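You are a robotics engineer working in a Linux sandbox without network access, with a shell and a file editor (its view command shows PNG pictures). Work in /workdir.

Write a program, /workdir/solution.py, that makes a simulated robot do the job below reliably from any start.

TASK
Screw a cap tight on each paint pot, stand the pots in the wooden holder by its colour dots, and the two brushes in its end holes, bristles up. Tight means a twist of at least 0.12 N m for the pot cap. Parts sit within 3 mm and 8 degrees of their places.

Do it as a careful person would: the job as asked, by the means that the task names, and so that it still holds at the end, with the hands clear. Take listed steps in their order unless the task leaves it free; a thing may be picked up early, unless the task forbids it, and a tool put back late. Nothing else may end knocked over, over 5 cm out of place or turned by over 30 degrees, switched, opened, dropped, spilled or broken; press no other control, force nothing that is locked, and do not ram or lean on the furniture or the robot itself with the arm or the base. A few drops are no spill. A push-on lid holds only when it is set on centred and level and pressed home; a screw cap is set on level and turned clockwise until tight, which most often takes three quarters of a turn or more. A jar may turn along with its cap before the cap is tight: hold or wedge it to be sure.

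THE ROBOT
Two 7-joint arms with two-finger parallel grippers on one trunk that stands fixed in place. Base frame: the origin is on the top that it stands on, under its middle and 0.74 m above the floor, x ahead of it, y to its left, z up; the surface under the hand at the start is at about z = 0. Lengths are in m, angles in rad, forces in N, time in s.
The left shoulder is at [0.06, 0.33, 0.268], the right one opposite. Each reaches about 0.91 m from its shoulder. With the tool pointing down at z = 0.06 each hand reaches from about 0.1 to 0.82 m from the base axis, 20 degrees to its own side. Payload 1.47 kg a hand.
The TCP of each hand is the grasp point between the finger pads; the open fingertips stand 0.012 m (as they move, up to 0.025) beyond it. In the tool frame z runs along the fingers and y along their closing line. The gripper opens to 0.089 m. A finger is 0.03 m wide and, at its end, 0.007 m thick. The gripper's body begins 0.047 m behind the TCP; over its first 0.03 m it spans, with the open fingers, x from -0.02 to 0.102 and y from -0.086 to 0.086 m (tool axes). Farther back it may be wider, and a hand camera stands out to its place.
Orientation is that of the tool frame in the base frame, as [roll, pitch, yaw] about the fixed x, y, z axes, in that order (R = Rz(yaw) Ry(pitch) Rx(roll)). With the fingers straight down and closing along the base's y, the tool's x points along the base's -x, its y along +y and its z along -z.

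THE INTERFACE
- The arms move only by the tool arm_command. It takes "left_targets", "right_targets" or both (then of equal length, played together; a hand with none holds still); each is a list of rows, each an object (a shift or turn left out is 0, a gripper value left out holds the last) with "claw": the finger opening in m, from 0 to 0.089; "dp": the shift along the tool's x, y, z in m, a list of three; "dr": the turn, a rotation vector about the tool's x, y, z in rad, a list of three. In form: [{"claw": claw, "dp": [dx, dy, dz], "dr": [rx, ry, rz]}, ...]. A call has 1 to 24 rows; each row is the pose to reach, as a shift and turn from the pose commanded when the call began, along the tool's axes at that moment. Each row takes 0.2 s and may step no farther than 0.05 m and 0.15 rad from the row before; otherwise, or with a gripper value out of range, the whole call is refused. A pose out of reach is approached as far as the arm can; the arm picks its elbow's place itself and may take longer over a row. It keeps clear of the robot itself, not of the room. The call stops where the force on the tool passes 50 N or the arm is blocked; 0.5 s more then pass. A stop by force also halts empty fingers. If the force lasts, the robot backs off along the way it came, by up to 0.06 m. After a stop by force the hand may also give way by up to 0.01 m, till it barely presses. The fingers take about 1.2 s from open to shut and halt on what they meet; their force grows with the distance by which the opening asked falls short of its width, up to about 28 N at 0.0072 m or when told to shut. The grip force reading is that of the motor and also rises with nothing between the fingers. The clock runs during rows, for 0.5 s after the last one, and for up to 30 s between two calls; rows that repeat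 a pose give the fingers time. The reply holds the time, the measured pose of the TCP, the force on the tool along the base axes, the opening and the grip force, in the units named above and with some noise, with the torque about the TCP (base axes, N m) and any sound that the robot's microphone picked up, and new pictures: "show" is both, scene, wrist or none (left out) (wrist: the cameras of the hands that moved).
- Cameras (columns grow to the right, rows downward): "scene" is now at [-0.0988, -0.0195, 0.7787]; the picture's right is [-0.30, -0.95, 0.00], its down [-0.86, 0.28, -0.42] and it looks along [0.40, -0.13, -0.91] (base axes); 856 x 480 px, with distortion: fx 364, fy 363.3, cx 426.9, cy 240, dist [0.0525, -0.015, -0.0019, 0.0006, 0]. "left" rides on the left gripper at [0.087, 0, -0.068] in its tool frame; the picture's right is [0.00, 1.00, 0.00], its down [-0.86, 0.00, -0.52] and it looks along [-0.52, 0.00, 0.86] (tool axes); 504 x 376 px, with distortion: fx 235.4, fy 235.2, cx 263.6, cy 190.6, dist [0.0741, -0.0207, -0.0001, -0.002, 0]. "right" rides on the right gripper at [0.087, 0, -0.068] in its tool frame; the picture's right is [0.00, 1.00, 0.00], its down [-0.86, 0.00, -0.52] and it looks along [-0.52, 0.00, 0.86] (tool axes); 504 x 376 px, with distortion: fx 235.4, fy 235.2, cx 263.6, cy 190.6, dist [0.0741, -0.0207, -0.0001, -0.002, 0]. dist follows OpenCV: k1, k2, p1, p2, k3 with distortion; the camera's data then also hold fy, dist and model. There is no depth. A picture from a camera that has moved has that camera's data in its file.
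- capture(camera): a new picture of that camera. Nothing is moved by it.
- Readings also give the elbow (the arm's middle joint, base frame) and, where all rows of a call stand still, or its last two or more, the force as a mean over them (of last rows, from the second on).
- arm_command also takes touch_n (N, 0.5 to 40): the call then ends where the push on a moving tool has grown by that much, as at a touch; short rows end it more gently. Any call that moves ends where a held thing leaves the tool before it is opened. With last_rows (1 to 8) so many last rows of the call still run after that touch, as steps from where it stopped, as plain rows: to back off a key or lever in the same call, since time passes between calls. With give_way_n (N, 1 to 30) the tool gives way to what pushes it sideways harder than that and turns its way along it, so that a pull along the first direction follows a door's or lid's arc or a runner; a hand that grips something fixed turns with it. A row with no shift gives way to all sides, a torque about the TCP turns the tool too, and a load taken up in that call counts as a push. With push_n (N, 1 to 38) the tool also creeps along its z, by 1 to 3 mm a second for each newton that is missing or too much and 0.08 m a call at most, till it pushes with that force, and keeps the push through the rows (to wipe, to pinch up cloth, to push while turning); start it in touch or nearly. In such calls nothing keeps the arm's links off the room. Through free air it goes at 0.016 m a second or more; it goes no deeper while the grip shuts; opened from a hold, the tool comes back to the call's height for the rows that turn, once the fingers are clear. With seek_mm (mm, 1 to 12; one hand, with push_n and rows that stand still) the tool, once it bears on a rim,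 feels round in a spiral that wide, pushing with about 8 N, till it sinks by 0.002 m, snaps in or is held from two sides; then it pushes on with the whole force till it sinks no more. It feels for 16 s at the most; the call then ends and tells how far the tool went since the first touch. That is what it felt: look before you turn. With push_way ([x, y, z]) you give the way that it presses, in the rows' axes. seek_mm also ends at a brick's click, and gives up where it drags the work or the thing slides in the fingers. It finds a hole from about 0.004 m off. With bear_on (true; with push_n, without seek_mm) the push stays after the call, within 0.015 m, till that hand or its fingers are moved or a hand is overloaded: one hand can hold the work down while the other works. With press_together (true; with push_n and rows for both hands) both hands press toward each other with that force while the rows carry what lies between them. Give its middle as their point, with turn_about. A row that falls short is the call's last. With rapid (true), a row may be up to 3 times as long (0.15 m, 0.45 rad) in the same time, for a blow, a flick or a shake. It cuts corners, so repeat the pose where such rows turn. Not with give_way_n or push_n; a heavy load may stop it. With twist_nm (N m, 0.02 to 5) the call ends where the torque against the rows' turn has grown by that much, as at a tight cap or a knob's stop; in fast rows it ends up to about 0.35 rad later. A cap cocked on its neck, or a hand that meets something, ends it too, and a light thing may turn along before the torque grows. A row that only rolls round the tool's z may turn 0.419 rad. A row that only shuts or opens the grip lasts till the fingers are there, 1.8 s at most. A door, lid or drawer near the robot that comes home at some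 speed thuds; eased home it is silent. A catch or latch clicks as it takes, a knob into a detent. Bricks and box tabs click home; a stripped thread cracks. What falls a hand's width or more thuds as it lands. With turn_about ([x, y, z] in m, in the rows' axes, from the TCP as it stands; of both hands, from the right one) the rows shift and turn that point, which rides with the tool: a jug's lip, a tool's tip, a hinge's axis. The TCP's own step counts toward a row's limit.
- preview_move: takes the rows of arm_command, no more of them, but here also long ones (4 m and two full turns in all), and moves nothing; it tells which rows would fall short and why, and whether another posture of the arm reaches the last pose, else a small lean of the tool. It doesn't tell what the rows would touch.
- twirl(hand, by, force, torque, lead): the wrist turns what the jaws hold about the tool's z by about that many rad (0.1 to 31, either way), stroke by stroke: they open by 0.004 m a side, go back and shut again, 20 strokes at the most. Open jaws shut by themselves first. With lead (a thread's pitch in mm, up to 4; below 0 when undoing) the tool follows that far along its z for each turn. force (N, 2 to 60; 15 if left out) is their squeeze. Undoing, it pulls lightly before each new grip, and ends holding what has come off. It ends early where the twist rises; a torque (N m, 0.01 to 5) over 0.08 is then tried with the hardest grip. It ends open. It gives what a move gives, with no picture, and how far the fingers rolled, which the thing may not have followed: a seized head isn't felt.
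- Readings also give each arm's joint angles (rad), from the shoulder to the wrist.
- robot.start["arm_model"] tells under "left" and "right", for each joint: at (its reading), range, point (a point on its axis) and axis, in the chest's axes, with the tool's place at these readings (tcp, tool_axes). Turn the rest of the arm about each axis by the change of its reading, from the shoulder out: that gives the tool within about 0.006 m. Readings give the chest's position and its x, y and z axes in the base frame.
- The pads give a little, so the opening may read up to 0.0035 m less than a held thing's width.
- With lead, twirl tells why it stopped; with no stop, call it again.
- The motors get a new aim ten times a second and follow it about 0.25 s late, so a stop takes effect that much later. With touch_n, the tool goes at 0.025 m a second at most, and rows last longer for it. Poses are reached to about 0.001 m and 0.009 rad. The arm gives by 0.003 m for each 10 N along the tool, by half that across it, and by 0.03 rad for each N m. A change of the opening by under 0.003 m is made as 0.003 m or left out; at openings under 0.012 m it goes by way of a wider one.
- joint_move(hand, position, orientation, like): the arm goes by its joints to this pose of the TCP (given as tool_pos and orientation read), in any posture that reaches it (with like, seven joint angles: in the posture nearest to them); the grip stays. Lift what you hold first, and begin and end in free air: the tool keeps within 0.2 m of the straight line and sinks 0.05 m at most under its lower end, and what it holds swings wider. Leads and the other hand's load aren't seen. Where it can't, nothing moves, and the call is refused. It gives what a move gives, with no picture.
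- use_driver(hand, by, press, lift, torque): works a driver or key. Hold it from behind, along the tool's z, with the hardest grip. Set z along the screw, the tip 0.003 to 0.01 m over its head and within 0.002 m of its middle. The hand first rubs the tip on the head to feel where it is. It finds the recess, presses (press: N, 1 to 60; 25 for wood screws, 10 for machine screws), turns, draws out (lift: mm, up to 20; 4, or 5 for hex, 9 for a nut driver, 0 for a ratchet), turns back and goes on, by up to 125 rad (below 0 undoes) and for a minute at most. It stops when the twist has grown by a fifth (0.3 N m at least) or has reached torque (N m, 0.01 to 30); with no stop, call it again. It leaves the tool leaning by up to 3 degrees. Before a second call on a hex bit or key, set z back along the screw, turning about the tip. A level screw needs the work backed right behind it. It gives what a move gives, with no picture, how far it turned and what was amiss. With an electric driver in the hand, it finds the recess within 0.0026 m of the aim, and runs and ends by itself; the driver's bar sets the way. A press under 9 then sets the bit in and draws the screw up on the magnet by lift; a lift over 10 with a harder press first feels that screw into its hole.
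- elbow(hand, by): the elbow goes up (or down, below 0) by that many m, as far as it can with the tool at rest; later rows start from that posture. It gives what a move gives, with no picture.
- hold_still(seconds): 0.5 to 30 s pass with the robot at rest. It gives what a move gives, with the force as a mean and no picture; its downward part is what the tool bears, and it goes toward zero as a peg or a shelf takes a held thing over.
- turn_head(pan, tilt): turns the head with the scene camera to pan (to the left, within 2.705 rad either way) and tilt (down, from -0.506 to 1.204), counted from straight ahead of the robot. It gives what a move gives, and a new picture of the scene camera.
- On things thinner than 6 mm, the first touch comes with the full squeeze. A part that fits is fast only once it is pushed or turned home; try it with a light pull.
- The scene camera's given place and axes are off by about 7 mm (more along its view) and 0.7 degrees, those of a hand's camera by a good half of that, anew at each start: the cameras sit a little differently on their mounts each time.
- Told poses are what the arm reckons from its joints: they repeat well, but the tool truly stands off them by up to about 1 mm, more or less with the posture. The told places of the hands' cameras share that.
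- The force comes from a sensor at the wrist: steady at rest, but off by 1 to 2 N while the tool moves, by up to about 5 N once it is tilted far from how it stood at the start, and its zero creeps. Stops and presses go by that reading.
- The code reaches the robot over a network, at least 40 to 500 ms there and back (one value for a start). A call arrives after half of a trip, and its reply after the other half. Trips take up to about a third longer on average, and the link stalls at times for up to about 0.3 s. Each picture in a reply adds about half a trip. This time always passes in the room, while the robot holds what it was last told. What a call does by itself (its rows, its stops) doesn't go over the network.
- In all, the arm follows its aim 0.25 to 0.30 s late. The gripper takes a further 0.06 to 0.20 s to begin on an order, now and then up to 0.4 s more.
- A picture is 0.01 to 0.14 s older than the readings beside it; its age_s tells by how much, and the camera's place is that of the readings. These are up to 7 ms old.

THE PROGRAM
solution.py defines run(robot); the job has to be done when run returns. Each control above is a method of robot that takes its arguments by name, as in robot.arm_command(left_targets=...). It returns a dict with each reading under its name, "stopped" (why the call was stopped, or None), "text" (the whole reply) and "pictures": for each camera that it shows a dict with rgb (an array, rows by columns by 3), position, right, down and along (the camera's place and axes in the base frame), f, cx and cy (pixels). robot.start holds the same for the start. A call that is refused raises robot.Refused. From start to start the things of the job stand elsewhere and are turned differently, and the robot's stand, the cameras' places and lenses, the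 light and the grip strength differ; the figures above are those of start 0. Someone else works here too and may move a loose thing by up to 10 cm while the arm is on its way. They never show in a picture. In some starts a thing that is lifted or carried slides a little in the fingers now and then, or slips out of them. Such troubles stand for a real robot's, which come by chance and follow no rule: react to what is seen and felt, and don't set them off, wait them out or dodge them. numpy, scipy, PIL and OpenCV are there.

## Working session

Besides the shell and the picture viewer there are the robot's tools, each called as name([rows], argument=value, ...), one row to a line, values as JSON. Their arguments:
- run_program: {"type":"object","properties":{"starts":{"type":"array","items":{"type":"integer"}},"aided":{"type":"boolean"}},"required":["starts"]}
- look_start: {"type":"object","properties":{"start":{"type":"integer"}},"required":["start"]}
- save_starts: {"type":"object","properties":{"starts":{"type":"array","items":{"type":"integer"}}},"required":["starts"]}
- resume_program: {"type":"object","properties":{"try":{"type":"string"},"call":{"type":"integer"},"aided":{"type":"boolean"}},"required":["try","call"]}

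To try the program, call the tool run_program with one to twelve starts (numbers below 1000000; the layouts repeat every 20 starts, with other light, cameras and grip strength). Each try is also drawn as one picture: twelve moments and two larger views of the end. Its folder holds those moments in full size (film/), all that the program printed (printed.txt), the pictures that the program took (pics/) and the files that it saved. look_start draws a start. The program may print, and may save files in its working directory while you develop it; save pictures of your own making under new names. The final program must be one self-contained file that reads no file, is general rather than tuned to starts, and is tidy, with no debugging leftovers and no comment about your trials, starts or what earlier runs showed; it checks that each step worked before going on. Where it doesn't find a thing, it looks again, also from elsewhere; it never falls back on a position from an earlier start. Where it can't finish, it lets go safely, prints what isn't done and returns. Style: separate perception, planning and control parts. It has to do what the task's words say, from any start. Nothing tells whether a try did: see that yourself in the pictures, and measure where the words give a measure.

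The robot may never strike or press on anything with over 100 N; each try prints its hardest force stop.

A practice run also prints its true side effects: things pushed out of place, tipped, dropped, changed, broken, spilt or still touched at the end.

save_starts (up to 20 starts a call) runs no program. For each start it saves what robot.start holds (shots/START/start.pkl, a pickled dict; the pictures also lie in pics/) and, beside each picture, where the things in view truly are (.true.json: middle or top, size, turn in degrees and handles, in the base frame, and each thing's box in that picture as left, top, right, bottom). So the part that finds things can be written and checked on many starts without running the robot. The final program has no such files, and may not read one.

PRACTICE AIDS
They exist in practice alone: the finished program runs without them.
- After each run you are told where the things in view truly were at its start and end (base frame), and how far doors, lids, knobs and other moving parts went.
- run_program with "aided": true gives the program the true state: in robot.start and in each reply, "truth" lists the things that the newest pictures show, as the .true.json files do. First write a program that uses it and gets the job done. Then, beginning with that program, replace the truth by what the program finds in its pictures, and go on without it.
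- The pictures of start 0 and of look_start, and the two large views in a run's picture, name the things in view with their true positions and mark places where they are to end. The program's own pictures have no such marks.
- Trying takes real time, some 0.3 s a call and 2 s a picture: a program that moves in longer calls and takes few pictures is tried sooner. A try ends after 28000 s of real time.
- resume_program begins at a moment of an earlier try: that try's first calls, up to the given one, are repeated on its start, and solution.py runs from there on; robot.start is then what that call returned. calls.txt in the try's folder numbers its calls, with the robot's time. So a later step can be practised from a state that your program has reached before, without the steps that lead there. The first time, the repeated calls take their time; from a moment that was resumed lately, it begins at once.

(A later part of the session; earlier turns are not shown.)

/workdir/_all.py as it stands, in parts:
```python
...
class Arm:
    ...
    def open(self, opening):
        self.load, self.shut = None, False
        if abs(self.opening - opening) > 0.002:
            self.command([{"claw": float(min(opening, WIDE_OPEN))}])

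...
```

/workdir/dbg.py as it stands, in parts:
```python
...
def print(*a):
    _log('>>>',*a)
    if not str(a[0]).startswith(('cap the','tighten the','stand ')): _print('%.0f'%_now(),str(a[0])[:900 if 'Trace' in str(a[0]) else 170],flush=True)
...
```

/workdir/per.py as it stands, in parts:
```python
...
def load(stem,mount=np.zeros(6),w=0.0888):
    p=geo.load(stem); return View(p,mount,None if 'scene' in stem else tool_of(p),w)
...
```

```bash
cd /workdir && sed -n '308,352p;406,453p' runs/022_start55/log.txt | cut -c1-190
```

```text
 979.0 #578  >>> stand the yellow pot in the holder
 979.0 #578  travel l [461.7 -56.   64.2] az-150 tilt0 c0.21 o52 q[ 0.8  0.5  0.   1.9  0.   0.8 -1.9]
 984.7 #581  track: p92 yellow pot4 [461.  -56.2  32.1] t0 err [ 0.  -0.2 -0.1] tilt 0 capz 18
 989.2 #584  clasp: left 0.0339 tool [461.2 -56.4  64. ]
 990.4 #586  check_load: p93 grip [-0.6 -0.5 31.4] z [  1.2   0.  -57.3] yellow pot4 [460.8 -56.3  72.9] t1 err [-1.1 -0.2  0.7] tilt 0 capz 18
 990.4 #586  travel l [363.1  80.2  69.6] az-120 tilt1 c0.02 o46 q[ 0.7  0.   0.   2.5  0.   0.6 -1.4]
 992.6 #588  check_load: p94 grip [-0.6 -0.5 31.4] z [  1.2   0.  -57.3] yellow pot4 [362.   79.8  78.8] t0 err [-0.9 -0.2  0.6] tilt 1 capz 18
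 992.6 #588  track_holder: p94 [356.6 -25.1  33. ] 0.14
 994.2 #590  check_load: p95 grip [-0.6 -0.5 31.4] z [  1.2   0.  -57.3] yellow pot4 [362.2  79.9  59.8] t1 err [-0.8 -0.1  0.6] tilt 1 capz 18
 994.2 #590  track_holder: p95 [356.5 -24.9  33. ] 0.14
 997.1 #591  lower: True off [ 1.2 -1.   0.5]
 999.4 #593  >>> stand the orange pot in the holder
 999.4 #593  travel l [468.  145.7  64.2] az-90 tilt0 c0.05 o52 q[ 0.4  0.2  0.   2.3  0.   0.6 -1.1]
1003.5 #596  track: p96 orange pot4 [468.  145.9  32.1] t0 err [-1.  -0.1 -0.1] tilt 0 capz 18
1007.7 #599  clasp: left 0.0339 tool [467.3 145.2  64.6]
1008.9 #601  SLID [-0.8 -0.5 12.2] 0 deg
1008.9 #601  check_load: p97 grip [-1.5 -0.4 44.7] z [ -0.2  -0.2 -57.3] orange pot4 [467.4 147.   60.5] t0 err [-0.6 -0.  -0.7] tilt 0 capz 17
1008.9 #601  travel l [362.3  36.6  82.8] az-105 tilt0 c0.01 o46 q[ 0.8  0.1  0.   2.4 -0.   0.6 -1.1]
1011.5 #603  check_load: p98 grip [-1.5 -0.4 44.7] z [ -0.2  -0.2 -57.3] orange pot4 [360.9  38.2  78.2] t0 err [-0.1  0.2  0. ] tilt 1 capz 18
1011.5 #603  track_holder: p98 [356.8 -25.1  33. ] 0.14
1013.1 #605  check_load: p99 grip [-1.5 -0.4 44.7] z [ -0.2  -0.2 -57.3] orange pot4 [363.3  37.4  60.6] t0 err [-0.6  0.4 -0.6] tilt 0 capz 17
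1013.1 #605  track_holder: p99 [356.7 -25.   33. ] 0.14
1016.0 #606  lower: True off [ 0.  -0.6 -0.6]
1018.3 #608  >>> stand the red pot in the holder
1018.3 #608  travel l [339.9 433.7 250. ] az0 tilt0 c0.00 o88 q[-0.4 -0.6  0.   2.5  0.   1.2 -0.4]
1022.8 #610  travel r [ 486.8 -190.9   64.2] az45 tilt0 c0.06 o52 q[ 0.3  0.2  0.   2.3 -0.   0.6 -0.5]
1028.2 #614  track: p100 red pot4 [ 486.8 -189.9   32.1] t0 err [-0.2  1.1 -0.1] tilt 0 capz 18
1032.5 #617  clasp: right 0.0339 tool [ 487.2 -190.7   63.5]
1033.7 #619  SLID [-2.4  1.1  0.6] 1 deg
1033.7 #619  check_load: p101 grip [-2.1  1.1 32. ] z [  0.8  -0.1 -57.3] red pot4 [ 485.5 -190.3   71.3] t1 err [-0.5 -0.3 -0.9] tilt 0 capz 18
1033.7 #619  travel r [362.5  -2.3  70.1] az90 tilt1 c0.04 o46 q[ 0.8  0.2  0.   2.3  0.   0.6 -0.8]
1036.7 #621  check_load: p102 grip [-2.1  1.1 32. ] z [  0.8  -0.1 -57.3] red pot4 [363.3  -2.6  77.8] t0 err [ 0.3 -0.6 -0.4] tilt 1 capz 18
1036.7 #621  track_holder: p102 [357.6 -25.   33. ] 0.14
1038.2 #623  check_load: p103 grip [-2.1  1.1 32. ] z [  0.8  -0.1 -57.3] red pot4 [364.4  -2.3  59.5] t0 err [ 0.4 -0.3 -0.7] tilt 1 capz 18
1038.2 #623  track_holder: p103 [357.3 -24.8  33. ] 0.14
1040.8 #625  lower: False off [ 0.7 -0.7 15.2]
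1040.8 #626  check_load: p104 grip [-2.1  1.1 32. ] z [  0.8  -0.1 -57.3] red pot4 [363.9  -3.4  59.8] t0 err [-0.1 -0.4 -0.4] tilt 1 capz 18
1040.8 #626  track_holder: p104 [357.  -24.3  33. ] 0.14
1043.3 #628  lower: False off [-0.   0.2 15.6]
1043.3 #629  check_load: p105 grip [-2.1  1.1 32. ] z [  0.8  -0.1 -57.3] red pot4 [363.2  -0.9  60.3] t0 err [ 0.2 -0.9 -0.9] tilt 1 capz 18
1043.3 #629  track_holder: p105 [356.7 -22.5  33. ] 0.14
1045.8 #631  lower: False off [ 0.7  1.6 17.3]
1045.8 #632  check_load: p106 grip [-2.1  1.1 32. ] z [  0.8  -0.1 -57.3] red pot4 [363.    0.8  59.9] t1 err [-0.  -0.2 -0.3] tilt 1 capz 18
1045.8 #632  track_holder: p106 [356.9 -22.9  33. ] 0.14
1048.9 #633  lower: True off [-0.2 -1.  -0.6]
1148.7 #694  >>> stand the brown pot in the holder
1148.7 #694  travel r [453.7  74.3  64.2] az105 tilt0 c0.22 o52 q[ 0.8  0.5  0.   1.8  0.   0.8 -1. ]
1155.0 #697  track: p125 brown pot4 [454.6  75.3  32.1] t0 err [ 0.6  0.3 -0.1] tilt 0 capz 18
1159.5 #700  clasp: right 0.0344 tool [454.9  75.   64.5]
1160.7 #702  SLID [-2.4  1.1  0.9] 1 deg
1160.7 #702  check_load: p126 grip [-1.9  1.1 33.2] z [  0.7  -0.1 -57.3] brown pot4 [455.5  74.2  71.6] t1 err [ 0.6 -0.8 -0.6] tilt 0 capz 18
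1160.7 #702  travel r [ 363.  -126.2   71.4] az90 tilt1 c0.01 o46 q[ 0.6 -0.1  0.   2.6  0.   0.6 -1. ]
1163.5 #704  check_load: p127 grip [-1.9  1.1 33.2] z [  0.7  -0.1 -57.3] brown pot4 [ 363.2 -126.9   78.1] t0 err [ 0.2 -0.9 -0.1] tilt 1 capz 18
1163.5 #704  track_holder: p127 [356.4 -22.5  33. ] 0.24
1165.1 #706  check_load: p128 grip [-1.9  1.1 33.2] z [  0.7  -0.1 -57.3] brown pot4 [ 362.8 -125.6   59.5] t0 err [-0.3 -0.6 -0.7] tilt 1 capz 18
1165.1 #706  track_holder: p128 [356.3 -22.7  33. ] 0.24
1167.6 #708  lower: False off [ 0.8 -0.4 15.5]
1167.6 #709  check_load: p129 grip [-1.9  1.1 33.2] z [  0.7  -0.1 -57.3] brown pot4 [ 363.7 -126.7   59.9] t0 err [-0.3 -0.7 -0.3] tilt 1 capz 18
1167.6 #709  track_holder: p129 [356.6 -22.1  33. ] 0.24
1170.1 #711  lower: False off [ 0.7  0.  16.4]
1170.1 #712  check_load: p130 grip [-1.9  1.1 33.2] z [  0.7  -0.1 -57.3] brown pot4 [ 363.3 -125.1   59.4] t0 err [ 0.3 -0.1 -0.8] tilt 1 capz 18
1170.1 #712  track_holder: p130 [356.5 -21.7  33. ] 0.24
1172.9 #714  lower: False off [ 0.9  1.6 17.4]
1172.9 #715  check_load: p131 grip [-1.9  1.1 33.2] z [  0.7  -0.1 -57.3] brown pot4 [ 362.9 -123.7   59.1] t0 err [-0.1 -0.7 -0.1] tilt 1 capz 18
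1172.9 #715  track_holder: p131 [356.4 -22.   33. ] 0.24
1176.5 #716  lower: True off [ 0.9 -1.  -0.4]
1178.8 #718  >>> stand a brush in the first end hole
1178.8 #718  travel r [ 340.1 -486.3  250. ] az0 tilt0 c0.00 o88 q[-0.5 -0.5  0.   2.5 -0.   1.2 -0.5]
1184.5 #720  travel l [357.  209.6  40.9] az0 tilt25 c2.46 o30 q[0.3 0.2 0.  2.4 0.2 1.  0.2]
1188.4 #724  track: p132 brush [355.8 209.4  24.7] t90 err [-2.2 -0.6 -0.3] tilt 90
1194.3 #727  clasp: left 0.0115 tool [357.  208.8  40.6]
1195.5 #729  check_load: p133 grip [ 6.2 -0.6 15.5] z [ 52.2  -0.2 -23.6] brush [354.9 208.5  64.2] t90 err [-3.1 -1.5 -0.8] tilt 90
1195.5 #729  travel l [366.5 142.4  86.6] az-105 tilt66 c1.77 o24 q[-0.   0.3  0.   2.5  1.1  1.3 -2.7]
1202.0 #733  check_load: p134 grip [ 6.2 -0.6 15.5] z [ 52.2  -0.2 -23.6] brush [361.3 125.  126.1] t0 err [-0.7 -3.  -0.9] tilt 1
1202.0 #733  track_holder: p134 [356.2 -23.5  33. ] 0.24
1204.0 #735  check_load: p135 grip [ 6.2 -0.6 15.5] z [ 52.2  -0.2 -23.6] brush [361.6 123.9 107.8] t0 err [-1.4 -2.1 -1.2] tilt 1
1204.0 #735  track_holder: p135 [356.3 -23.1  33. ] 0.24
1207.3 #736  lower: True off [ 0.6 -0.2 -1.1]
1209.6 #738  >>> stand a brush in the second end hole
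1209.6 #738  travel l [339.9 433.7 250. ] az0 tilt0 c0.00 o88 q[-0.4 -0.6  0.   2.5  0.   1.2 -0.4]
1216.5 #740  travel r [ 357.7 -260.1   40.9] az-1 tilt25 c2.48 o30 q[0.2 0.1 0.  2.4 0.1 1.  0.1]
1220.1 #743  track: p136 brush [ 356.4 -259.5   24.7] t90 err [-1.6  0.5 -0.3] tilt 90
1226.0 #746  clasp: right 0.0115 tool [ 356.8 -259.    41.4]
1227.2 #748  check_load: p137 grip [ 6.2  1.3 14.8] z [ 52.1   0.3 -23.8] brush [ 357.  -258.5   65.1] t90 err [-2.   0.5  0.1] tilt 90
1227.2 #748  travel r [ 366.8 -186.9   86.4] az106 tilt65 c1.80 o24 q[-0.2  0.3  0.   2.5  1.   1.3 -2.8]
1233.6 #752  check_load: p138 grip [ 6.1  1.3 14.7] z [ 52.2   0.2 -23.7] brush [ 363.2 -169.4  126.2] t0 err [ 0.2  1.6 -0.8] tilt 1
1233.6 #752  track_holder: p138 [355.3 -20.2  33. ] 0.35
1235.7 #754  check_load: p139 grip [ 6.1  1.3 14.7] z [ 52.2   0.2 -23.7] brush [ 362.4 -166.6  108.3] t0 err [-0.6  1.4 -0.7] tilt 1
1235.7 #754  track_holder: p139 [355.5 -20.3  33. ] 0.35
1238.5 #756  lower: False off [ 0.6 -0.2 16.6]
1238.5 #757  check_load: p140 grip [ 6.1  1.3 14.7] z [ 52.2   0.2 -23.7] brush [ 362.4 -166.3  108.8] t0 err [ 0.4  1.7 -0.2] tilt 0
1238.5 #757  track_holder: p140 [355.7 -20.1  33. ] 0.35
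1241.8 #758  lower: True off [ 0.6 -0.2 -1.1]
```

```bash
cd /workdir && grep -n "mounts" runs/022_start48/log.txt | cut -c1-200; awk '/stand the yellow/{f=1} f' runs/022_start48/log.txt | grep -v travel | head -90 | cut -c1-170
```

```text
13:  41.3 #27    _calibrate: mounts [ 1.1  2.   2.6  5.6 -2.1  4.9] [ 2.1  4.  -0.5 -4.9 -1.5  2.1] [  5.5   5.1   7.2 -18.3  28.2   3.7] mat [412.9  26.5   9. ] 0.063
1011.9 #543  >>> stand the yellow pot in the holder
1019.2 #548  track: p85 yellow pot4 [376.8 -19.4  32.1] t0 err [ 1.8  0.6 -0.1] tilt 0 capz 18
1024.5 #551  clasp: left 0.0340 tool [376.9 -19.8  64.3]
1025.9 #553  check_load: p86 grip [-0.4 -0.1 31.8] z [  0.8   0.  -57.3] yellow pot4 [377.2 -20.5  72.2] t1 err [1.2 0.5 1. ] tilt 0 capz 18
1028.6 #555  check_load: p87 grip [-0.4 -0.1 31.8] z [  0.8   0.  -57.3] yellow pot4 [313.3 130.9  78. ] t0 err [0.3 0.9 0.8] tilt 1 capz 18
1028.6 #555  track_holder: p87 [307.8  25.7  33. ] -0.08
1030.6 #557  check_load: p88 grip [-0.4 -0.1 31.8] z [  0.8   0.  -57.3] yellow pot4 [314.9 128.9  59.8] t0 err [0.9 0.9 0.6] tilt 1 capz 18
1030.6 #557  track_holder: p88 [307.7  25.8  33. ] -0.08
1034.0 #558  lower: True off [-0.   0.3  0.5]
1036.7 #560  >>> stand the orange pot in the holder
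1044.3 #565  track: p89 orange pot4 [419.9 234.3  32.1] t0 err [ 0.9  0.3 -0.1] tilt 0 capz 18
1049.4 #568  clasp: left 0.0340 tool [419.7 234.5  64.3]
1050.8 #570  SLID [-2.6 -0.4  0.4] 0 deg
1050.8 #570  check_load: p90 grip [-2.5 -0.3 32.5] z [  0.2  -0.4 -57.3] orange pot4 [421.1 235.6  72.3] t0 err [0.1 0.6 0.1] tilt 0 capz 18
1054.1 #572  check_load: p91 grip [-2.5 -0.3 32.5] z [  0.2  -0.4 -57.3] orange pot4 [314.3  87.5  77.3] t0 err [1.3 0.5 0.1] tilt 0 capz 18
1054.1 #572  track_holder: p91 [307.5  25.7  33. ] -0.08
1056.7 #574  check_load: p92 grip [-2.5 -0.3 32.5] z [  0.2  -0.4 -57.3] orange pot4 [315.1  87.   59.8] t0 err [ 1.1  1.  -0.4] tilt 1 capz 18
1056.7 #574  track_holder: p92 [307.3  25.7  33. ] -0.08
1060.3 #576  lower: False off [ 0.7  0.2 15.8]
1060.3 #577  check_load: p93 grip [-2.5 -0.3 32.5] z [  0.2  -0.4 -57.3] orange pot4 [314.3  87.2  60.9] t0 err [ 1.3  1.2 -0.3] tilt 0 capz 18
1060.3 #577  track_holder: p93 [307.4  24.9  33. ] -0.08
1064.0 #579  lower: False off [ 1.1  0.2 16.4]
1064.0 #580  check_load: p94 grip [-2.5 -0.3 32.5] z [  0.2  -0.4 -57.3] orange pot4 [314.8  86.5  60.1] t0 err [ 0.8  1.5 -0.1] tilt 0 capz 18
1064.0 #580  track_holder: p94 [307.6  24.8  33. ] -0.08
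1067.4 #582  lower: False off [ 0.4 -1.3 17.5]
1067.4 #583  check_load: p95 grip [-2.5 -0.3 32.5] z [  0.2  -0.4 -57.3] orange pot4 [315.8  84.8  59.4] t0 err [ 0.9  0.8 -0.8] tilt 1 capz 17
1067.4 #583  track_holder: p95 [307.6  24.7  33. ] -0.08
1071.5 #584  lower: True off [ 0.6  1.1 -0.4]
1074.3 #586  >>> stand the red pot in the holder
1074.3 #586  set_aside 
1084.6 #592    track: p96 red pot4 [ 435.2 -196.2   32.1] t0 err [-0.8 -0.2 -0.1] tilt 0 capz 18
1090.7 #595    clasp: right 0.0340 tool [ 435.2 -196.4   64.1]
1092.2 #597    check_load: p97 grip [ 0.8  0.4 32.4] z [  0.7  -0.2 -57.3] red pot4 [ 434.7 -195.8   71.5] t1 err [-0.3  0.2 -0.7] tilt 0 capz 18
1096.7 #599    check_load: p98 grip [ 0.8  0.4 32.4] z [  0.7  -0.2 -57.3] red pot4 [212.2  56.6  56.2] t0 err [-0.8 -0.4  0. ] tilt 1 capz 18
1099.6 #600    lower: True off [-0.1 -0.4 -0.2]
1105.9 #605  track: p99 red pot4 [212.2  55.6  32.1] t0 err [ 0.2  0.6 -0.1] tilt 0 capz 18
1111.1 #608  clasp: right 0.0340 tool [212.1  55.6  64.1]
1113.3 #610  check_load: p100 grip [ 0.1  0.5 32.1] z [  1.1  -0.1 -57.3] red pot4 [210.3  55.2  70.4] t1 err [-0.7  0.2 -0.8] tilt 0 capz 17
1116.4 #612  check_load: p101 grip [ 0.1  0.5 32.1] z [  1.1  -0.1 -57.3] red pot4 [314.   44.3  78.3] t0 err [-0.   0.3  0.1] tilt 1 capz 18
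1116.4 #612  track_holder: p101 [306.6  24.   33. ] -0.08
1118.4 #614  check_load: p102 grip [ 0.1  0.5 32.1] z [  1.1  -0.1 -57.3] red pot4 [312.5  45.2  60.6] t0 err [-0.5  0.2  0.4] tilt 1 capz 18
1118.4 #614  track_holder: p102 [306.5  23.8  33. ] -0.08
1122.4 #615  lower: True off [-0.2  0.3 -0.1]
1125.2 #617  >>> stand the pink pot in the holder
1136.5 #623  track: p103 pink pot4 [436.8  58.7  32.1] t0 err [ 0.8  0.7 -0.1] tilt 0 capz 18
1141.7 #626  clasp: left 0.0340 tool [437.   58.8  64.2]
1143.0 #628  SLID [-2.5 -0.4  0.3] 1 deg
1143.0 #628  check_load: p104 grip [-2.5 -0.4 32.3] z [ -0.8   0.1 -57.3] pink pot4 [437.1  59.   71.6] t1 err [ 1.1  1.  -0.6] tilt 0 capz 18
1146.0 #630  check_load: p105 grip [-2.5 -0.4 32.3] z [ -0.8   0.1 -57.3] pink pot4 [313.9   1.   77.7] t1 err [ 1.   1.  -0.5] tilt 1 capz 18
1146.0 #630  track_holder: p105 [307.5  24.8  33. ] -0.08
1148.5 #632  check_load: p106 grip [-2.5 -0.4 32.3] z [ -0.8   0.1 -57.3] pink pot4 [316.3   2.5  60.4] t0 err [1.3 1.5 0.2] tilt 1 capz 18
1148.5 #632  track_holder: p106 [307.5  24.8  33. ] -0.08
1152.2 #633  lower: True off [-0.3  0.   0.3]
1154.7 #635  >>> stand the blue pot in the holder
1166.7 #641  track: p107 blue pot4 [407.9 -76.4  32.1] t0 err [-0.1  0.6 -0.1] tilt 0 capz 18
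1172.0 #644  clasp: right 0.0337 tool [407.2 -76.6  64. ]
1173.4 #646  check_load: p108 grip [ 0.7  0.3 32.1] z [  0.9  -0.2 -57.3] blue pot4 [407.  -75.9  71.7] t1 err [-1.   0.1 -0.5] tilt 0 capz 18
1175.7 #648  check_load: p109 grip [ 0.7  0.3 32.1] z [  0.9  -0.2 -57.3] blue pot4 [313.1 -38.9  77.9] t0 err [ 0.1  0.1 -0.3] tilt 1 capz 18
1175.7 #648  track_holder: p109 [306.5  24.   33. ] -0.08
1177.7 #650  check_load: p110 grip [ 0.7  0.3 32.1] z [  0.9  -0.2 -57.3] blue pot4 [312.6 -39.   59. ] t1 err [-0.4  0.  -0.2] tilt 1 capz 18
1177.7 #650  track_holder: p110 [306.2  23.8  33. ] -0.08
1181.1 #651  lower: True off [ 0.7  0.1 -0.4]
1183.8 #653  >>> stand the brown pot in the holder
1194.8 #659  track: p111 brown pot4 [443.5 133.7  32.1] t0 err [ 0.5  0.7 -0.1] tilt 0 capz 18
1199.8 #662  clasp: left 0.0340 tool [443.9 133.6  63.8]
1201.1 #664  SLID [-2.7 -0.3  0.2] 0 deg
1201.1 #664  check_load: p112 grip [-2.9 -0.3 31.9] z [ -0.2  -0.1 -57.3] brown pot4 [444.1 134.5  72.1] t0 err [ 0.1  0.5 -0.1] tilt 0 capz 18
1204.7 #666  check_load: p113 grip [-2.9 -0.3 31.9] z [ -0.2  -0.1 -57.3] brown pot4 [313.  -83.5  78. ] t0 err [ 1.   0.5 -0.2] tilt 0 capz 18
1204.7 #666  track_holder: p113 [308.1  24.7  33. ] -0.08
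1207.3 #668  check_load: p114 grip [-2.9 -0.3 31.9] z [ -0.2  -0.1 -57.3] brown pot4 [315.1 -81.6  59.5] t0 err [ 1.1  1.4 -0.7] tilt 0 capz 17
1207.3 #668  track_holder: p114 [307.9  24.7  33. ] -0.08
1211.1 #670  lower: False off [ 1.   0.5 16.5]
1211.1 #671  check_load: p115 grip [-2.9 -0.3 31.9] z [ -0.2  -0.1 -57.3] brown pot4 [315.4 -82.8  59.5] t0 err [1.4 1.2 0.3] tilt 0 capz 18
1211.1 #671  track_holder: p115 [308.2  24.7  33. ] -0.08
1214.8 #673  lower: False off [ 0.7  0.8 16.2]
1214.8 #674  check_load: p116 grip [-2.9 -0.3 31.9] z [ -0.2  -0.1 -57.3] brown pot4 [316.1 -81.4  60.2] t0 err [ 1.1  0.6 -0. ] tilt 0 capz 18
1214.8 #674  track_holder: p116 [308.1  24.6  33. ] -0.08
1218.6 #676  lower: False off [ 0.6 -2.1 17.9]
1218.6 #677  check_load: p117 grip [-2.9 -0.3 31.9] z [ -0.2  -0.1 -57.3] brown pot4 [315.2 -84.7  59.8] t0 err [ 1.2  1.3 -0.4] tilt 0 capz 18
1218.6 #677  track_holder: p117 [308.1  24.7  33. ] -0.08
1220.5 #679  check_load: p118 grip [-2.9 -0.3 31.9] z [ -0.2  -0.1 -57.3] brown pot4 [315.9 -81.9  60.3] t0 err [0.9 1.1 0.1] tilt 0 capz 18
1220.5 #679  track_holder: p118 [308.   24.5  33. ] -0.08
1224.3 #680  lower: True off [ 0.7  1.3 -0.2]
1227.1 #682  >>> stand a brush in the first end hole
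1234.3 #685  track: p119 brush [306.9 259.9  24.7] t90 err [-1.1 -0.1 -0.3] tilt 90
1241.1 #688  clasp: left 0.0116 tool [307.9 260.8  40.9]
1242.5 #690  check_load: p120 grip [ 3.9 -0.1 15.3] z [ 52.1   0.  -23.8] brush [307.  260.1  64.2] t90 err [-1.  -0.9 -0.8] tilt 90
1250.5 #694  check_load: p121 grip [ 3.9 -0.1 15.3] z [ 52.1   0.  -23.8] brush [315.7 170.7 127.3] t0 err [ 0.7 -1.3 -0.7] tilt 0
1250.5 #694  track_holder: p121 [307.1  22.8  33. ] -0.08
1253.0 #696  check_load: p122 grip [ 3.9 -0.1 15.3] z [ 52.1   0.  -23.8] brush [315.3 169.5 109.6] t0 err [ 1.3 -1.5 -0.4] tilt 0
```

```bash
cd /workdir && cat src/d_holder.py; sed -n 1,243p src/b_view.py
```

```text
def level_grid(x_range, y_range, z, cell):
    return np.stack(np.broadcast_arrays(np.arange(*x_range, cell)[:, None], np.arange(*y_range, cell), z), -1)


def seen_colour(views, colour, points):
    """How much each point looks like a colour, as a mean over the pictures that show it."""
    shown = np.array([view.shows(points) for view in views])
    return np.sum(shown * [view.like(colour, points) for view in views], 0) / np.maximum(shown.sum(0), 1)


def find_rectangle(image, grid, size, yaws, border):
    """The pose of the rectangle that has the most of an image just inside its edge and the least just outside."""
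    cell = grid[1, 0, 0] - grid[0, 0, 0]
    reach = cell * math.ceil((norm(size) / 2 + border) / cell)
    offsets = level_grid((-reach, reach + cell / 2), (-reach, reach + cell / 2), 0.0, cell)
    found = []
    for yaw in yaws:
        outside = np.max(np.abs(offsets @ turn(yaw * UP))[..., :2] - size / 2, -1)
        kernel = np.select([outside > border, outside > 0, outside > -border], [0.0, -1.0, 1.0], 0.2)
        score = cv2.filter2D(image.astype(np.float32), -1, kernel, borderType=cv2.BORDER_CONSTANT)
        found.append((score.max(), level_pose(*grid.reshape(-1, 3)[score.argmax()], yaw)))
    return max(found, key=lambda item: item[0])[1]


class Fixture:
    """Something that lies level at a known height."""
    pose: Pose

    def outline(self, eye):
        raise NotImplementedError

    def moved(self, values):
        return self.pose.turned(values[2] * UP).shifted(at_height(values, 0.0))

    def refit(self, views, shift):
        """Corrects the pose, which may be off by `shift`; returns the support in the pictures."""
        return self._fit(views, self.outline, (shift, shift, 6 * shift))

    def centre_on(self, view, spot):
        """Shifts the pose so that it is most exact round a spot, given in its own frame."""
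        def nearby(eye):
            outline = self.outline(eye)
            return outline.only(np.hypot(*(outline.points - spot).T[:2]) < 0.04)

        self._fit([view], nearby, (0.002, 0.002, 1e-6))

    def _fit(self, views, outline, spread):
        fit = fit_outline(outline, lambda values: [(view, self.moved(values)) for view in views], np.zeros(3), spread)
        self.pose = self.moved(fit.values)
        return fit.support


@dataclass(eq=False)
class Mat(Fixture):
    """The cutting mat; its frame lies in the middle of its top. The leaflet stands on its far part."""
    pose: Pose
    leaflet_foot: float = 0.0

    @classmethod
    def find(cls, views):
        grid = level_grid((0.0, 1.0), (-0.7, 0.7), MAT_TOP, 0.005)
        mat = cls(find_rectangle(seen_colour(views, "mat", grid), grid, MAT_SIZE, np.radians(range(-30, 31, 2)), 0.02))
        if mat.refit(views, 0.006) < 0.3:
            return None
        strips = level_grid((-MAT_SIZE[0] / 2, MAT_SIZE[0] / 2), (-0.17, 0.17), 0.0, 0.002)
        bare = seen_colour(views, "mat", mat.pose.place(strips)).mean(1) > 0.35
        mat.leaflet_foot = float(np.max(strips[bare, 0, 0], initial=0.0))
        return mat

    def outline(self, eye):
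        parts, half = [], at_height(MAT_SIZE / 2, 0.0)
        for out, across in ((-X, Y), (Y, X), (-Y, X)):
            middle = out * half - MAT_TOP * UP * (eye @ out > np.abs(out) @ half)
            parts.append(segment(middle - across * half, middle + across * half, 60, -out, (-1.0, -0.6, -0.55)))
        return Outline.join(parts)

    @property
    def solid(self):
        return Solid(self.pose.shifted(-MAT_TOP * UP), (*MAT_SIZE / 2, MAT_TOP))

    @property
    def leaflet(self):
        face = self.pose @ Pose(self.leaflet_foot * X, turn(LEAFLET_LEAN * Y))
        half = np.array([0.1, LEAFLET_WIDTH / 2, (LEAFLET_TOP - MAT_TOP) / math.cos(LEAFLET_LEAN) / 2])
        return Solid(Pose(face.place(half * [1, 0, 1]), face.axes), tuple(half))


@dataclass(eq=False)
class Holder(Fixture):
    """The wooden holder; its frame lies in the middle of its top."""
    pose: Pose
    paints: list = field(default_factory=list)      # the colour of each socket's dot

    @classmethod
    def find(cls, views, mat, paints=None):
        """Looks for the holder on the mat, and reads the order of its dots unless that is known."""
        views = [view.among([mat.leaflet]) for view in views]
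        grid = level_grid((0.0, 0.8), (-0.6, 0.6), HOLDER_TOP, 0.003)
        image = (seen_colour(views, "wood", grid) - 0.5 * seen_colour(views, "mat", grid)) * (mat.solid.distance(grid) < 0.1)
        pose = find_rectangle(image, grid, HOLDER_SIZE[:2], np.radians(range(-90, 90, 2)), 0.012)
        trials = []
        for holder in (cls(pose), cls(pose.turned(math.pi * UP))):
            support = holder.refit(views, 0.004)
            dots = holder.pose.place(DOTS[:, None] + 0.003 * spokes(8))
            likeness = np.array([seen_colour(views, paint, dots).mean(1) for paint in PAINTS]).T
            order = [list(PAINTS).index(paint) for paint in paints] if paints else linear_sum_assignment(-likeness)[1]
            holder.paints = [list(PAINTS)[index] for index in order]
            trials.append((support * likeness[range(len(DOTS)), order].mean(), holder))
        merit, holder = max(trials, key=lambda trial: trial[0])
        return holder if merit > 0.05 else None

    def outline(self, eye):
        darker, to_wood = (-1, -1, -1), (1.0, 0.6, 0.2)
        parts = [circle(c, 0.0168, 36, darker) for c in SOCKETS] + [circle(c, 0.0065, 24, darker) for c in END_HOLES]
        parts += [circle(c, 0.008, 20, np.array(PAINTS[paint]) - WOOD_RGB) for c, paint in zip(DOTS, self.paints)]
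        depth, width = HOLDER_SIZE[:2] / 2
        for side in (1, -1):
            parts.append(segment(side * depth * X + width * Y, side * depth * X - width * Y, 60, -side * X, to_wood))
            parts.append(segment(side * width * Y + depth * X, side * width * Y - depth * X, 14, -side * Y, to_wood))
        return Outline.join(parts)

    @property
    def solid(self):
        return Solid(self.pose.shifted(-HOLDER_SIZE[2] / 2 * UP), tuple(HOLDER_SIZE / 2))


def hand_camera_mount(views, mat, rough):
    """How a hand's camera sits on its mount, from pictures of the holder from several sides; None if they disagree."""
    def fit_from(holder):
        return fit_outline(holder.outline,
                           lambda values: [(view.remounted(values[:6]), holder.moved(values[6:])) for view in views],
                           np.zeros(9), [0.005] * 3 + [0.008] * 3 + [0.01, 0.01, 0.02], (14, 12, 10, 7, 5, 3, 2, 1.5))

    guesses = itertools.chain([rough], (Holder.find([view], mat, rough.paints) for view in views))
    return next((fit.values[:6] for fit in map(fit_from, filter(None, guesses)) if fit.support > 0.75), None)


def scene_camera_mount(view, fixtures, shift):
    """How the scene camera sits on its mount, from things whose places are known and that it sees about `shift` off."""
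    def outline(eye):
        return Outline.join([item.outline(item.pose.local(eye)).placed(item.pose) for item in fixtures])

    start = np.r_[view.told_axes @ -shift, np.zeros(3)]
    return fit_outline(outline, lambda values: [(view.remounted(values), level_pose(0, 0, 0))],
                       start, [0.01] * 3 + [0.015] * 3).values

# ======================================================================================
# Perception
# ======================================================================================

MAT_RGB = np.array([55.0, 90.0, 97.0])       # the cutting mat serves as the white reference
WOOD_RGB = np.array([190.0, 160.0, 115.0])
PAINTS = {"yellow": (230, 190, 40), "orange": (220, 100, 50), "red": (160, 40, 45),
          "pink": (220, 60, 110), "blue": (50, 70, 160), "brown": (90, 55, 45)}
COLOURS = {   # hue and its tolerance in degrees, range of saturation, range of value
    "yellow": (46.5, 3.5, (0.55, 1.0), (55, 999)),
    "orange": (18.5, 4.0, (0.64, 1.0), (70, 999)),
    "red": (0.0, 5.0, (0.55, 1.0), (35, 999)),
    "pink": (341.0, 6.0, (0.50, 1.0), (50, 999)),
    "blue": (222.0, 9.0, (0.50, 1.0), (30, 999)),
    "brown": (15.0, 6.0, (0.22, 0.56), (22, 105)),
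    "cap": (35.0, 3.5, (0.55, 1.0), (45, 999)),
    "wood": (32.0, 7.0, (0.30, 0.50), (80, 999)),
    "green": (132.0, 16.0, (0.30, 1.0), (30, 999)),
    "bristle": (45.0, 12.0, (0.18, 0.40), (85, 999)),
    "mat": (190.0, 12.0, (0.28, 0.70), (25, 999)),
    "white": (0.0, 180.0, (0.0, 0.20), (85, 999)),
    "black": (0.0, 180.0, (0.0, 1.0), (0, 50)),
}

TINTS = {**PAINTS, "cap": (200, 135, 45), "green": (60, 150, 80), "bristle": (200, 185, 140),
         "white": (200, 200, 200), "black": (35, 35, 35), "mat": MAT_RGB}


def colour_step(before, after):
    """The direction in RGB of an edge between two colours, whatever their shading; zero if one is not known."""
    if not (before and after):
        return np.zeros(3)
    if {before, after} & {"white", "black"}:
        return unit(np.subtract(TINTS[after], TINTS[before]))
    return unit(unit(TINTS[after]) - unit(TINTS[before]))


class View:
    """One picture, colour-balanced, with the pose and lens of its camera.

    For a hand's camera, `tool` is the hand's pose and `opening` that of its fingers.
    """

    def __init__(self, picture, mount=np.zeros(6), tool=None, opening=0.0):
        self.focal = np.array([picture["f"], picture.get("fy", picture["f"])])
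        self.centre = np.array([picture["cx"], picture["cy"]])
        self.dist = np.array(picture.get("dist", np.zeros(5)), float)
        self.told_pos = np.array(picture["position"], float)
        self.told_axes = np.array([picture[k] for k in ("right", "down", "along")], float)
        self.tool, self.opening = tool, opening
        self.screens = []
        self.rgb = self._balanced(np.ascontiguousarray(picture["rgb"], np.uint8))
        self._hsv = cv2.split(cv2.cvtColor(self.rgb, cv2.COLOR_RGB2HSV))
        self._likeness = {}
        self._mount(mount)

    @staticmethod
    def _balanced(rgb):
        hue, sat, val = cv2.split(cv2.cvtColor(rgb[::2, ::2], cv2.COLOR_RGB2HSV))
        mat = (hue > 76) & (hue < 104) & (sat > 55) & (val > 35)
        gain = MAT_RGB / np.median(rgb[::2, ::2][mat], axis=0) if mat.sum() > 500 else np.ones(3)
        return cv2.GaussianBlur((rgb * gain).astype(np.float32), (0, 0), 0.6)

    def _mount(self, mount):
        self.pos = self.told_pos + mount[:3] @ self.told_axes
        self.axes = turn(mount[3:]) @ self.told_axes

    def remounted(self, mount):
        """The same picture with the camera shifted and turned (6 numbers, in its own axes)."""
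        other = copy.copy(self)
        other._mount(mount)
        return other

    def among(self, solids):
        """The same picture, knowing that these solids may stand in the way."""
        other = copy.copy(self)
        other.screens = list(solids)
        return other

    def likeness(self, colour):
        """An image of how much each pixel looks like a colour, from 0 to 1."""
        if colour not in self._likeness:
            centre, tolerance, (sat_low, sat_high), (val_low, val_high) = COLOURS[colour]
            hue, sat, val = self._hsv
            off = np.abs((hue - centre + 180) % 360 - 180)
            self._likeness[colour] = (
                ramp(off, tolerance + 5, tolerance)
                * ramp(sat, sat_low - 0.18, sat_low) * ramp(sat, sat_high + 0.15, sat_high)
                * ramp(val, 0.6 * val_low - 1, val_low) * ramp(val, 1.5 * val_high, val_high)).astype(np.float32)
        return self._likeness[colour]

    def project(self, points):
        """Pixels of points; those far outside the field of view land far outside the picture."""
        c = (np.asarray(points) - self.pos) @ self.axes.T
        depth = np.maximum(c[..., 2], 1e-4)
        x, y = np.clip(c[..., 0] / depth, -3, 3), np.clip(c[..., 1] / depth, -3, 3)
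        k1, k2, p1, p2, k3 = self.dist
        r2 = np.minimum(x * x + y * y, 3.0)
        gain = 1 + r2 * (k1 + r2 * (k2 + r2 * k3))
        lens = np.stack([x * gain + 2 * p1 * x * y + p2 * (r2 + 2 * x * x),
                         y * gain + p1 * (r2 + 2 * y * y) + 2 * p2 * x * y], -1)
        return lens * self.focal + self.centre

    def shows(self, points, margin=2):
        """Which points are in the picture and not hidden."""
        height, width = self.rgb.shape[:2]
        pixels = self.project(points)
        shown = np.all((pixels >= margin) & (pixels <= np.array([width, height]) - 1 - margin), axis=-1)
        for screen in self.screens:
            shown &= ~screen.hides(self.pos, points)
        return shown if self.tool is None else shown & ~self._behind_fingers(points)

    def _behind_fingers(self, points):
        eye = self.tool.local(self.pos)
        sight = self.tool.local(points) - eye
        hidden = np.zeros(points.shape[:-1], bool)
        for x in np.linspace(-FINGER_HALF_WIDTH, FINGER_HALF_WIDTH, 7):
            share = (x - eye[0]) / np.minimum(sight[..., 0], -1e-6)
            in_finger = np.abs(eye[1] + share * sight[..., 1]) - self.opening / 2
            behind_tip = fingertip(self.opening) - (eye[2] + share * sight[..., 2])
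            hidden |= ((share < 1) & (behind_tip > -0.002) & (in_finger > -0.0002)
                       & (in_finger < finger_thickness(behind_tip) + 0.003))
        return hidden

    def slide(self, point, heights):
        """The points at these heights that are seen in the same direction as a point."""
        return self.pos + np.multiply.outer((heights - self.pos[2]) / (point[2] - self.pos[2]), point - self.pos)

    def sample(self, pixels, image=None):
        """Values of the picture (or of an image of its size) at an array of pixels; 0 outside."""
        image = self.rgb if image is None else image
        flat = np.asarray(pixels, np.float32).reshape(-1, 2)
        grid = np.resize(flat, (len(flat) // 1024 + 1, 1024, 2))
        values = cv2.remap(image, grid, None, cv2.INTER_LINEAR).reshape(-1, *image.shape[2:])
        return values[:len(flat)].reshape(*np.shape(pixels)[:-1], *image.shape[2:])

    def like(self, colour, points):
        return self.sample(self.project(points), self.likeness(colour))


@dataclass
class Outline:
    """Points on the edges of a body, with the edges' directions there."""
    points: np.ndarray
    along: np.ndarray
    inward: np.ndarray       # across the edge, the way in which the colour step is counted
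    step: np.ndarray         # direction of that step in RGB; zero where any change of colour will do

    @staticmethod
    def join(parts):
        return Outline(*(np.concatenate([getattr(part, name) for part in parts])
                         for name in ("points", "along", "inward", "step")))

    def only(self, keep):
        return Outline(self.points[keep], self.along[keep], self.inward[keep], self.step[keep])

    def placed(self, pose):
        return Outline(pose.place(self.points), self.along @ pose.axes.T, self.inward @ pose.axes.T, self.step)


def spokes(count):
    """Level unit vectors, evenly spread."""
    angles = (np.arange(count) + 0.5) * math.tau / count
    return np.stack([np.cos(angles), np.sin(angles), np.zeros(count)], 1)


def circle(centre, radius, count, step=(0, 0, 0)):
    out = spokes(count)
    return Outline(centre + radius * out, np.cross(UP, out), -out, np.tile(unit(step), (count, 1)))


def segment(a, b, count, inward=(0, 0, 0), step=(0, 0, 0)):
    share = (np.arange(count)[:, None] + 0.5) / count
    return Outline(a + share * (b - a), *(np.tile(unit(v), (count, 1)) for v in (b - a, inward, step)))


def find_edges(view, outline, reach):
    """Looks up to `reach` pixels to either side of each outline point for its colour step.

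    Returns the pixels found, the edges' normals and the strengths of the steps.
    """
    pixels = view.project(outline.points)
    along = unit(view.project(outline.points + 2e-4 * outline.along) - pixels)
    normal = along[:, ::-1] * [-1, 1]
    inward = view.project(outline.points + 2e-4 * outline.inward) - pixels
    normal *= np.where(np.sum(normal * inward, -1) < 0, -1, 1)[:, None]
    offsets = np.arange(-reach - 1.5, reach + 1.51, 0.5)
    line = pixels[:, None] + offsets[:, None] * normal[:, None]
    colours = sum(view.sample(line + shift * along[:, None]) for shift in (-1, 0, 1)) / 3
    change = (colours[:, 4:] - colours[:, :-4]) / 2
    slope = np.linalg.norm(change, axis=-1)
    alike = np.where(outline.step.any(1)[:, None], np.einsum("nkc,nc->nk", unit(change), outline.step), 1.0)
    offsets = offsets[2:-2]
    peak = (slope[:, 1:-1] >= slope[:, :-2]) & (slope[:, 1:-1] >= slope[:, 2:])
    merit = (slope * np.interp(alike, [-0.3, 0.1, 0.4], [0.05, 0.35, 1.0]))[:, 1:-1]
    merit *= peak * np.exp(-0.35 * (offsets[1:-1] / reach) ** 2)
    rows, best = np.arange(len(pixels)), merit.argmax(1) + 1
    before, top, after = (slope[rows, best + k] for k in (-1, 0, 1))
    shift = offsets[best] + 0.25 * np.clip((before - after) / np.minimum(before - 2 * top + after, -1e-6), -1, 1)
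    return pixels + shift[:, None] * normal, normal, np.maximum(merit[rows, best - 1], 0)


@dataclass
class Fit:
    values: np.ndarray
    support: float           # share of the visible outline that lies on a matching edge
    count: int               # number of outline points in sight


def fit_outline(outline_for, staging, start, spread, reaches=(6, 4, 2.5, 1.5), faint=2.0):
    """Moves a body until its outline lies on the edges in the pictures.

    outline_for(eye) is the body's outline in its own frame; staging(values) is a list of
    (view, pose of the body); spread is how far each value is thought to be off.
    """
    start, spread = np.array(start, float), np.array(spread, float)
    values = start.copy()
    for reach in reaches:
        outlines, edges = [], []
        for view, pose in staging(values):
            outline = outline_for(pose.local(view.pos))
            outlines.append(outline.only(view.shows(pose.place(outline.points), reach + 3)))
            edges.append(find_edges(view, outlines[-1].placed(pose), reach))
        found, normal, strength = (np.concatenate(part) for part in zip(*edges))
        if len(found) < 8:
            return Fit(values, 0.0, len(found))

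        def across_edges(trial):
            pixels = [view.project(pose.place(o.points)) for (view, pose), o in zip(staging(trial), outlines)]
            return np.sum((np.concatenate(pixels) - found) * normal, -1)

        miss = -across_edges(values)
        slopes = np.stack([(across_edges(values + 1e-3 * nudge) + miss) / 1e-3 for nudge in np.diag(spread)], 1)
        trust = ramp(strength, faint, 4 * faint)
        off, change = (values - start) / spread, np.zeros(len(values))
        for scale in (1.0, 0.5, 0.3, 0.2, 0.2):
            weight = trust / (1 + ((miss - slopes @ change) / max(scale * reach, 0.6)) ** 2) ** 2 / 0.7 ** 2
            weighted = slopes.T * weight
            change = np.linalg.solve(weighted @ slopes + np.eye(len(values)), weighted @ miss - off)
        values = values + change * spread
    return Fit(values, float(np.mean((trust > 0) & (np.abs(miss - slopes @ change) < 0.9))), len(found))
```

```bash
cd /workdir && python3 -c "
import pickle,json
d=pickle.load(open('runs/022_start55/rec.pkl','rb'))
t=d['rec'][-1]['truth']
for x in t: print(json.dumps(x)[:260])
t=d['rec'][0]['truth']
for x in t:
    if 'holder' in x['name']: print(json.dumps(x)[:400])
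"; cat runs/022_start55/printed.txt | tail -20 | cut -c1-250
```

```text
{"name": "paint pot", "centre": [0.363, 0.085, 0.037], "size": [0.032, 0.032, 0.044], "yaw": -60.0, "tilt": 0, "foot_top_z": [0.015, 0.059]}
{"name": "paint pot", "centre": [0.362, 0.041, 0.037], "size": [0.032, 0.032, 0.044], "yaw": -95.0, "tilt": 0, "foot_top_z": [0.015, 0.059]}
{"name": "paint pot", "centre": [0.363, 0.001, 0.037], "size": [0.032, 0.032, 0.044], "yaw": -130.0, "tilt": 0, "foot_top_z": [0.015, 0.059]}
{"name": "paint pot", "centre": [0.363, -0.041, 0.037], "size": [0.032, 0.032, 0.044], "yaw": 163.0, "tilt": 0, "foot_top_z": [0.015, 0.059]}
{"name": "paint pot", "centre": [0.363, -0.084, 0.037], "size": [0.032, 0.032, 0.044], "yaw": 61.0, "tilt": 0, "foot_top_z": [0.015, 0.059]}
{"name": "paint pot", "centre": [0.364, -0.126, 0.037], "size": [0.032, 0.032, 0.044], "yaw": -75.0, "tilt": 0, "foot_top_z": [0.015, 0.059]}
{"name": "chubby brush", "centre": [0.362, 0.127, 0.086], "size": [0.012, 0.012, 0.142], "yaw": -180.0, "tilt": 0, "foot_top_z": [0.015, 0.157]}
{"name": "chubby brush", "centre": [0.364, -0.169, 0.086], "size": [0.012, 0.012, 0.142], "yaw": 30.0, "tilt": 0, "foot_top_z": [0.015, 0.157]}
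{"name": "pot cap", "centre": [0.362, 0.041, 0.055], "size": [0.034, 0.034, 0.013], "yaw": -20.0, "tilt": 0, "foot_top_z": [0.048, 0.061]}
{"name": "pot cap", "centre": [0.364, -0.126, 0.055], "size": [0.034, 0.034, 0.013], "yaw": -124.0, "tilt": 0, "foot_top_z": [0.048, 0.061]}
{"name": "pot cap", "centre": [0.363, -0.041, 0.055], "size": [0.034, 0.034, 0.013], "yaw": 41.0, "tilt": 0, "foot_top_z": [0.048, 0.061]}
{"name": "pot cap", "centre": [0.363, 0.085, 0.055], "size": [0.034, 0.034, 0.013], "yaw": 3.0, "tilt": 0, "foot_top_z": [0.048, 0.061]}
{"name": "pot cap", "centre": [0.363, -0.084, 0.055], "size": [0.034, 0.034, 0.013], "yaw": 91.0, "tilt": 0, "foot_top_z": [0.048, 0.061]}
{"name": "pot cap", "centre": [0.363, 0.001, 0.055], "size": [0.034, 0.034, 0.013], "yaw": -40.0, "tilt": 0, "foot_top_z": [0.048, 0.061]}
{"name": "paint holder", "centre": [0.356, -0.021, 0.021], "size": [0.33, 0.068, 0.024], "yaw": -90.0, "tilt": 0, "foot_top_z": [0.009, 0.033]}
{"name": "paints project board", "centre": [0.462, -0.025, 0.013], "size": [0.56, 0.53, 0.026], "yaw": -90.0, "tilt": 0, "foot_top_z": [0.0, 0.026]}
{"name": "paint holder", "centre": [0.357, -0.025, 0.021], "size": [0.33, 0.068, 0.024], "yaw": -90.0, "tilt": 0, "foot_top_z": [0.009, 0.033]}
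439 setback while trying to cap the pink pot: the cap is not where it was
1079 setback while trying to stand the blue pot in the holder: the blue pot slipped out of the fingers
1279 all done
```

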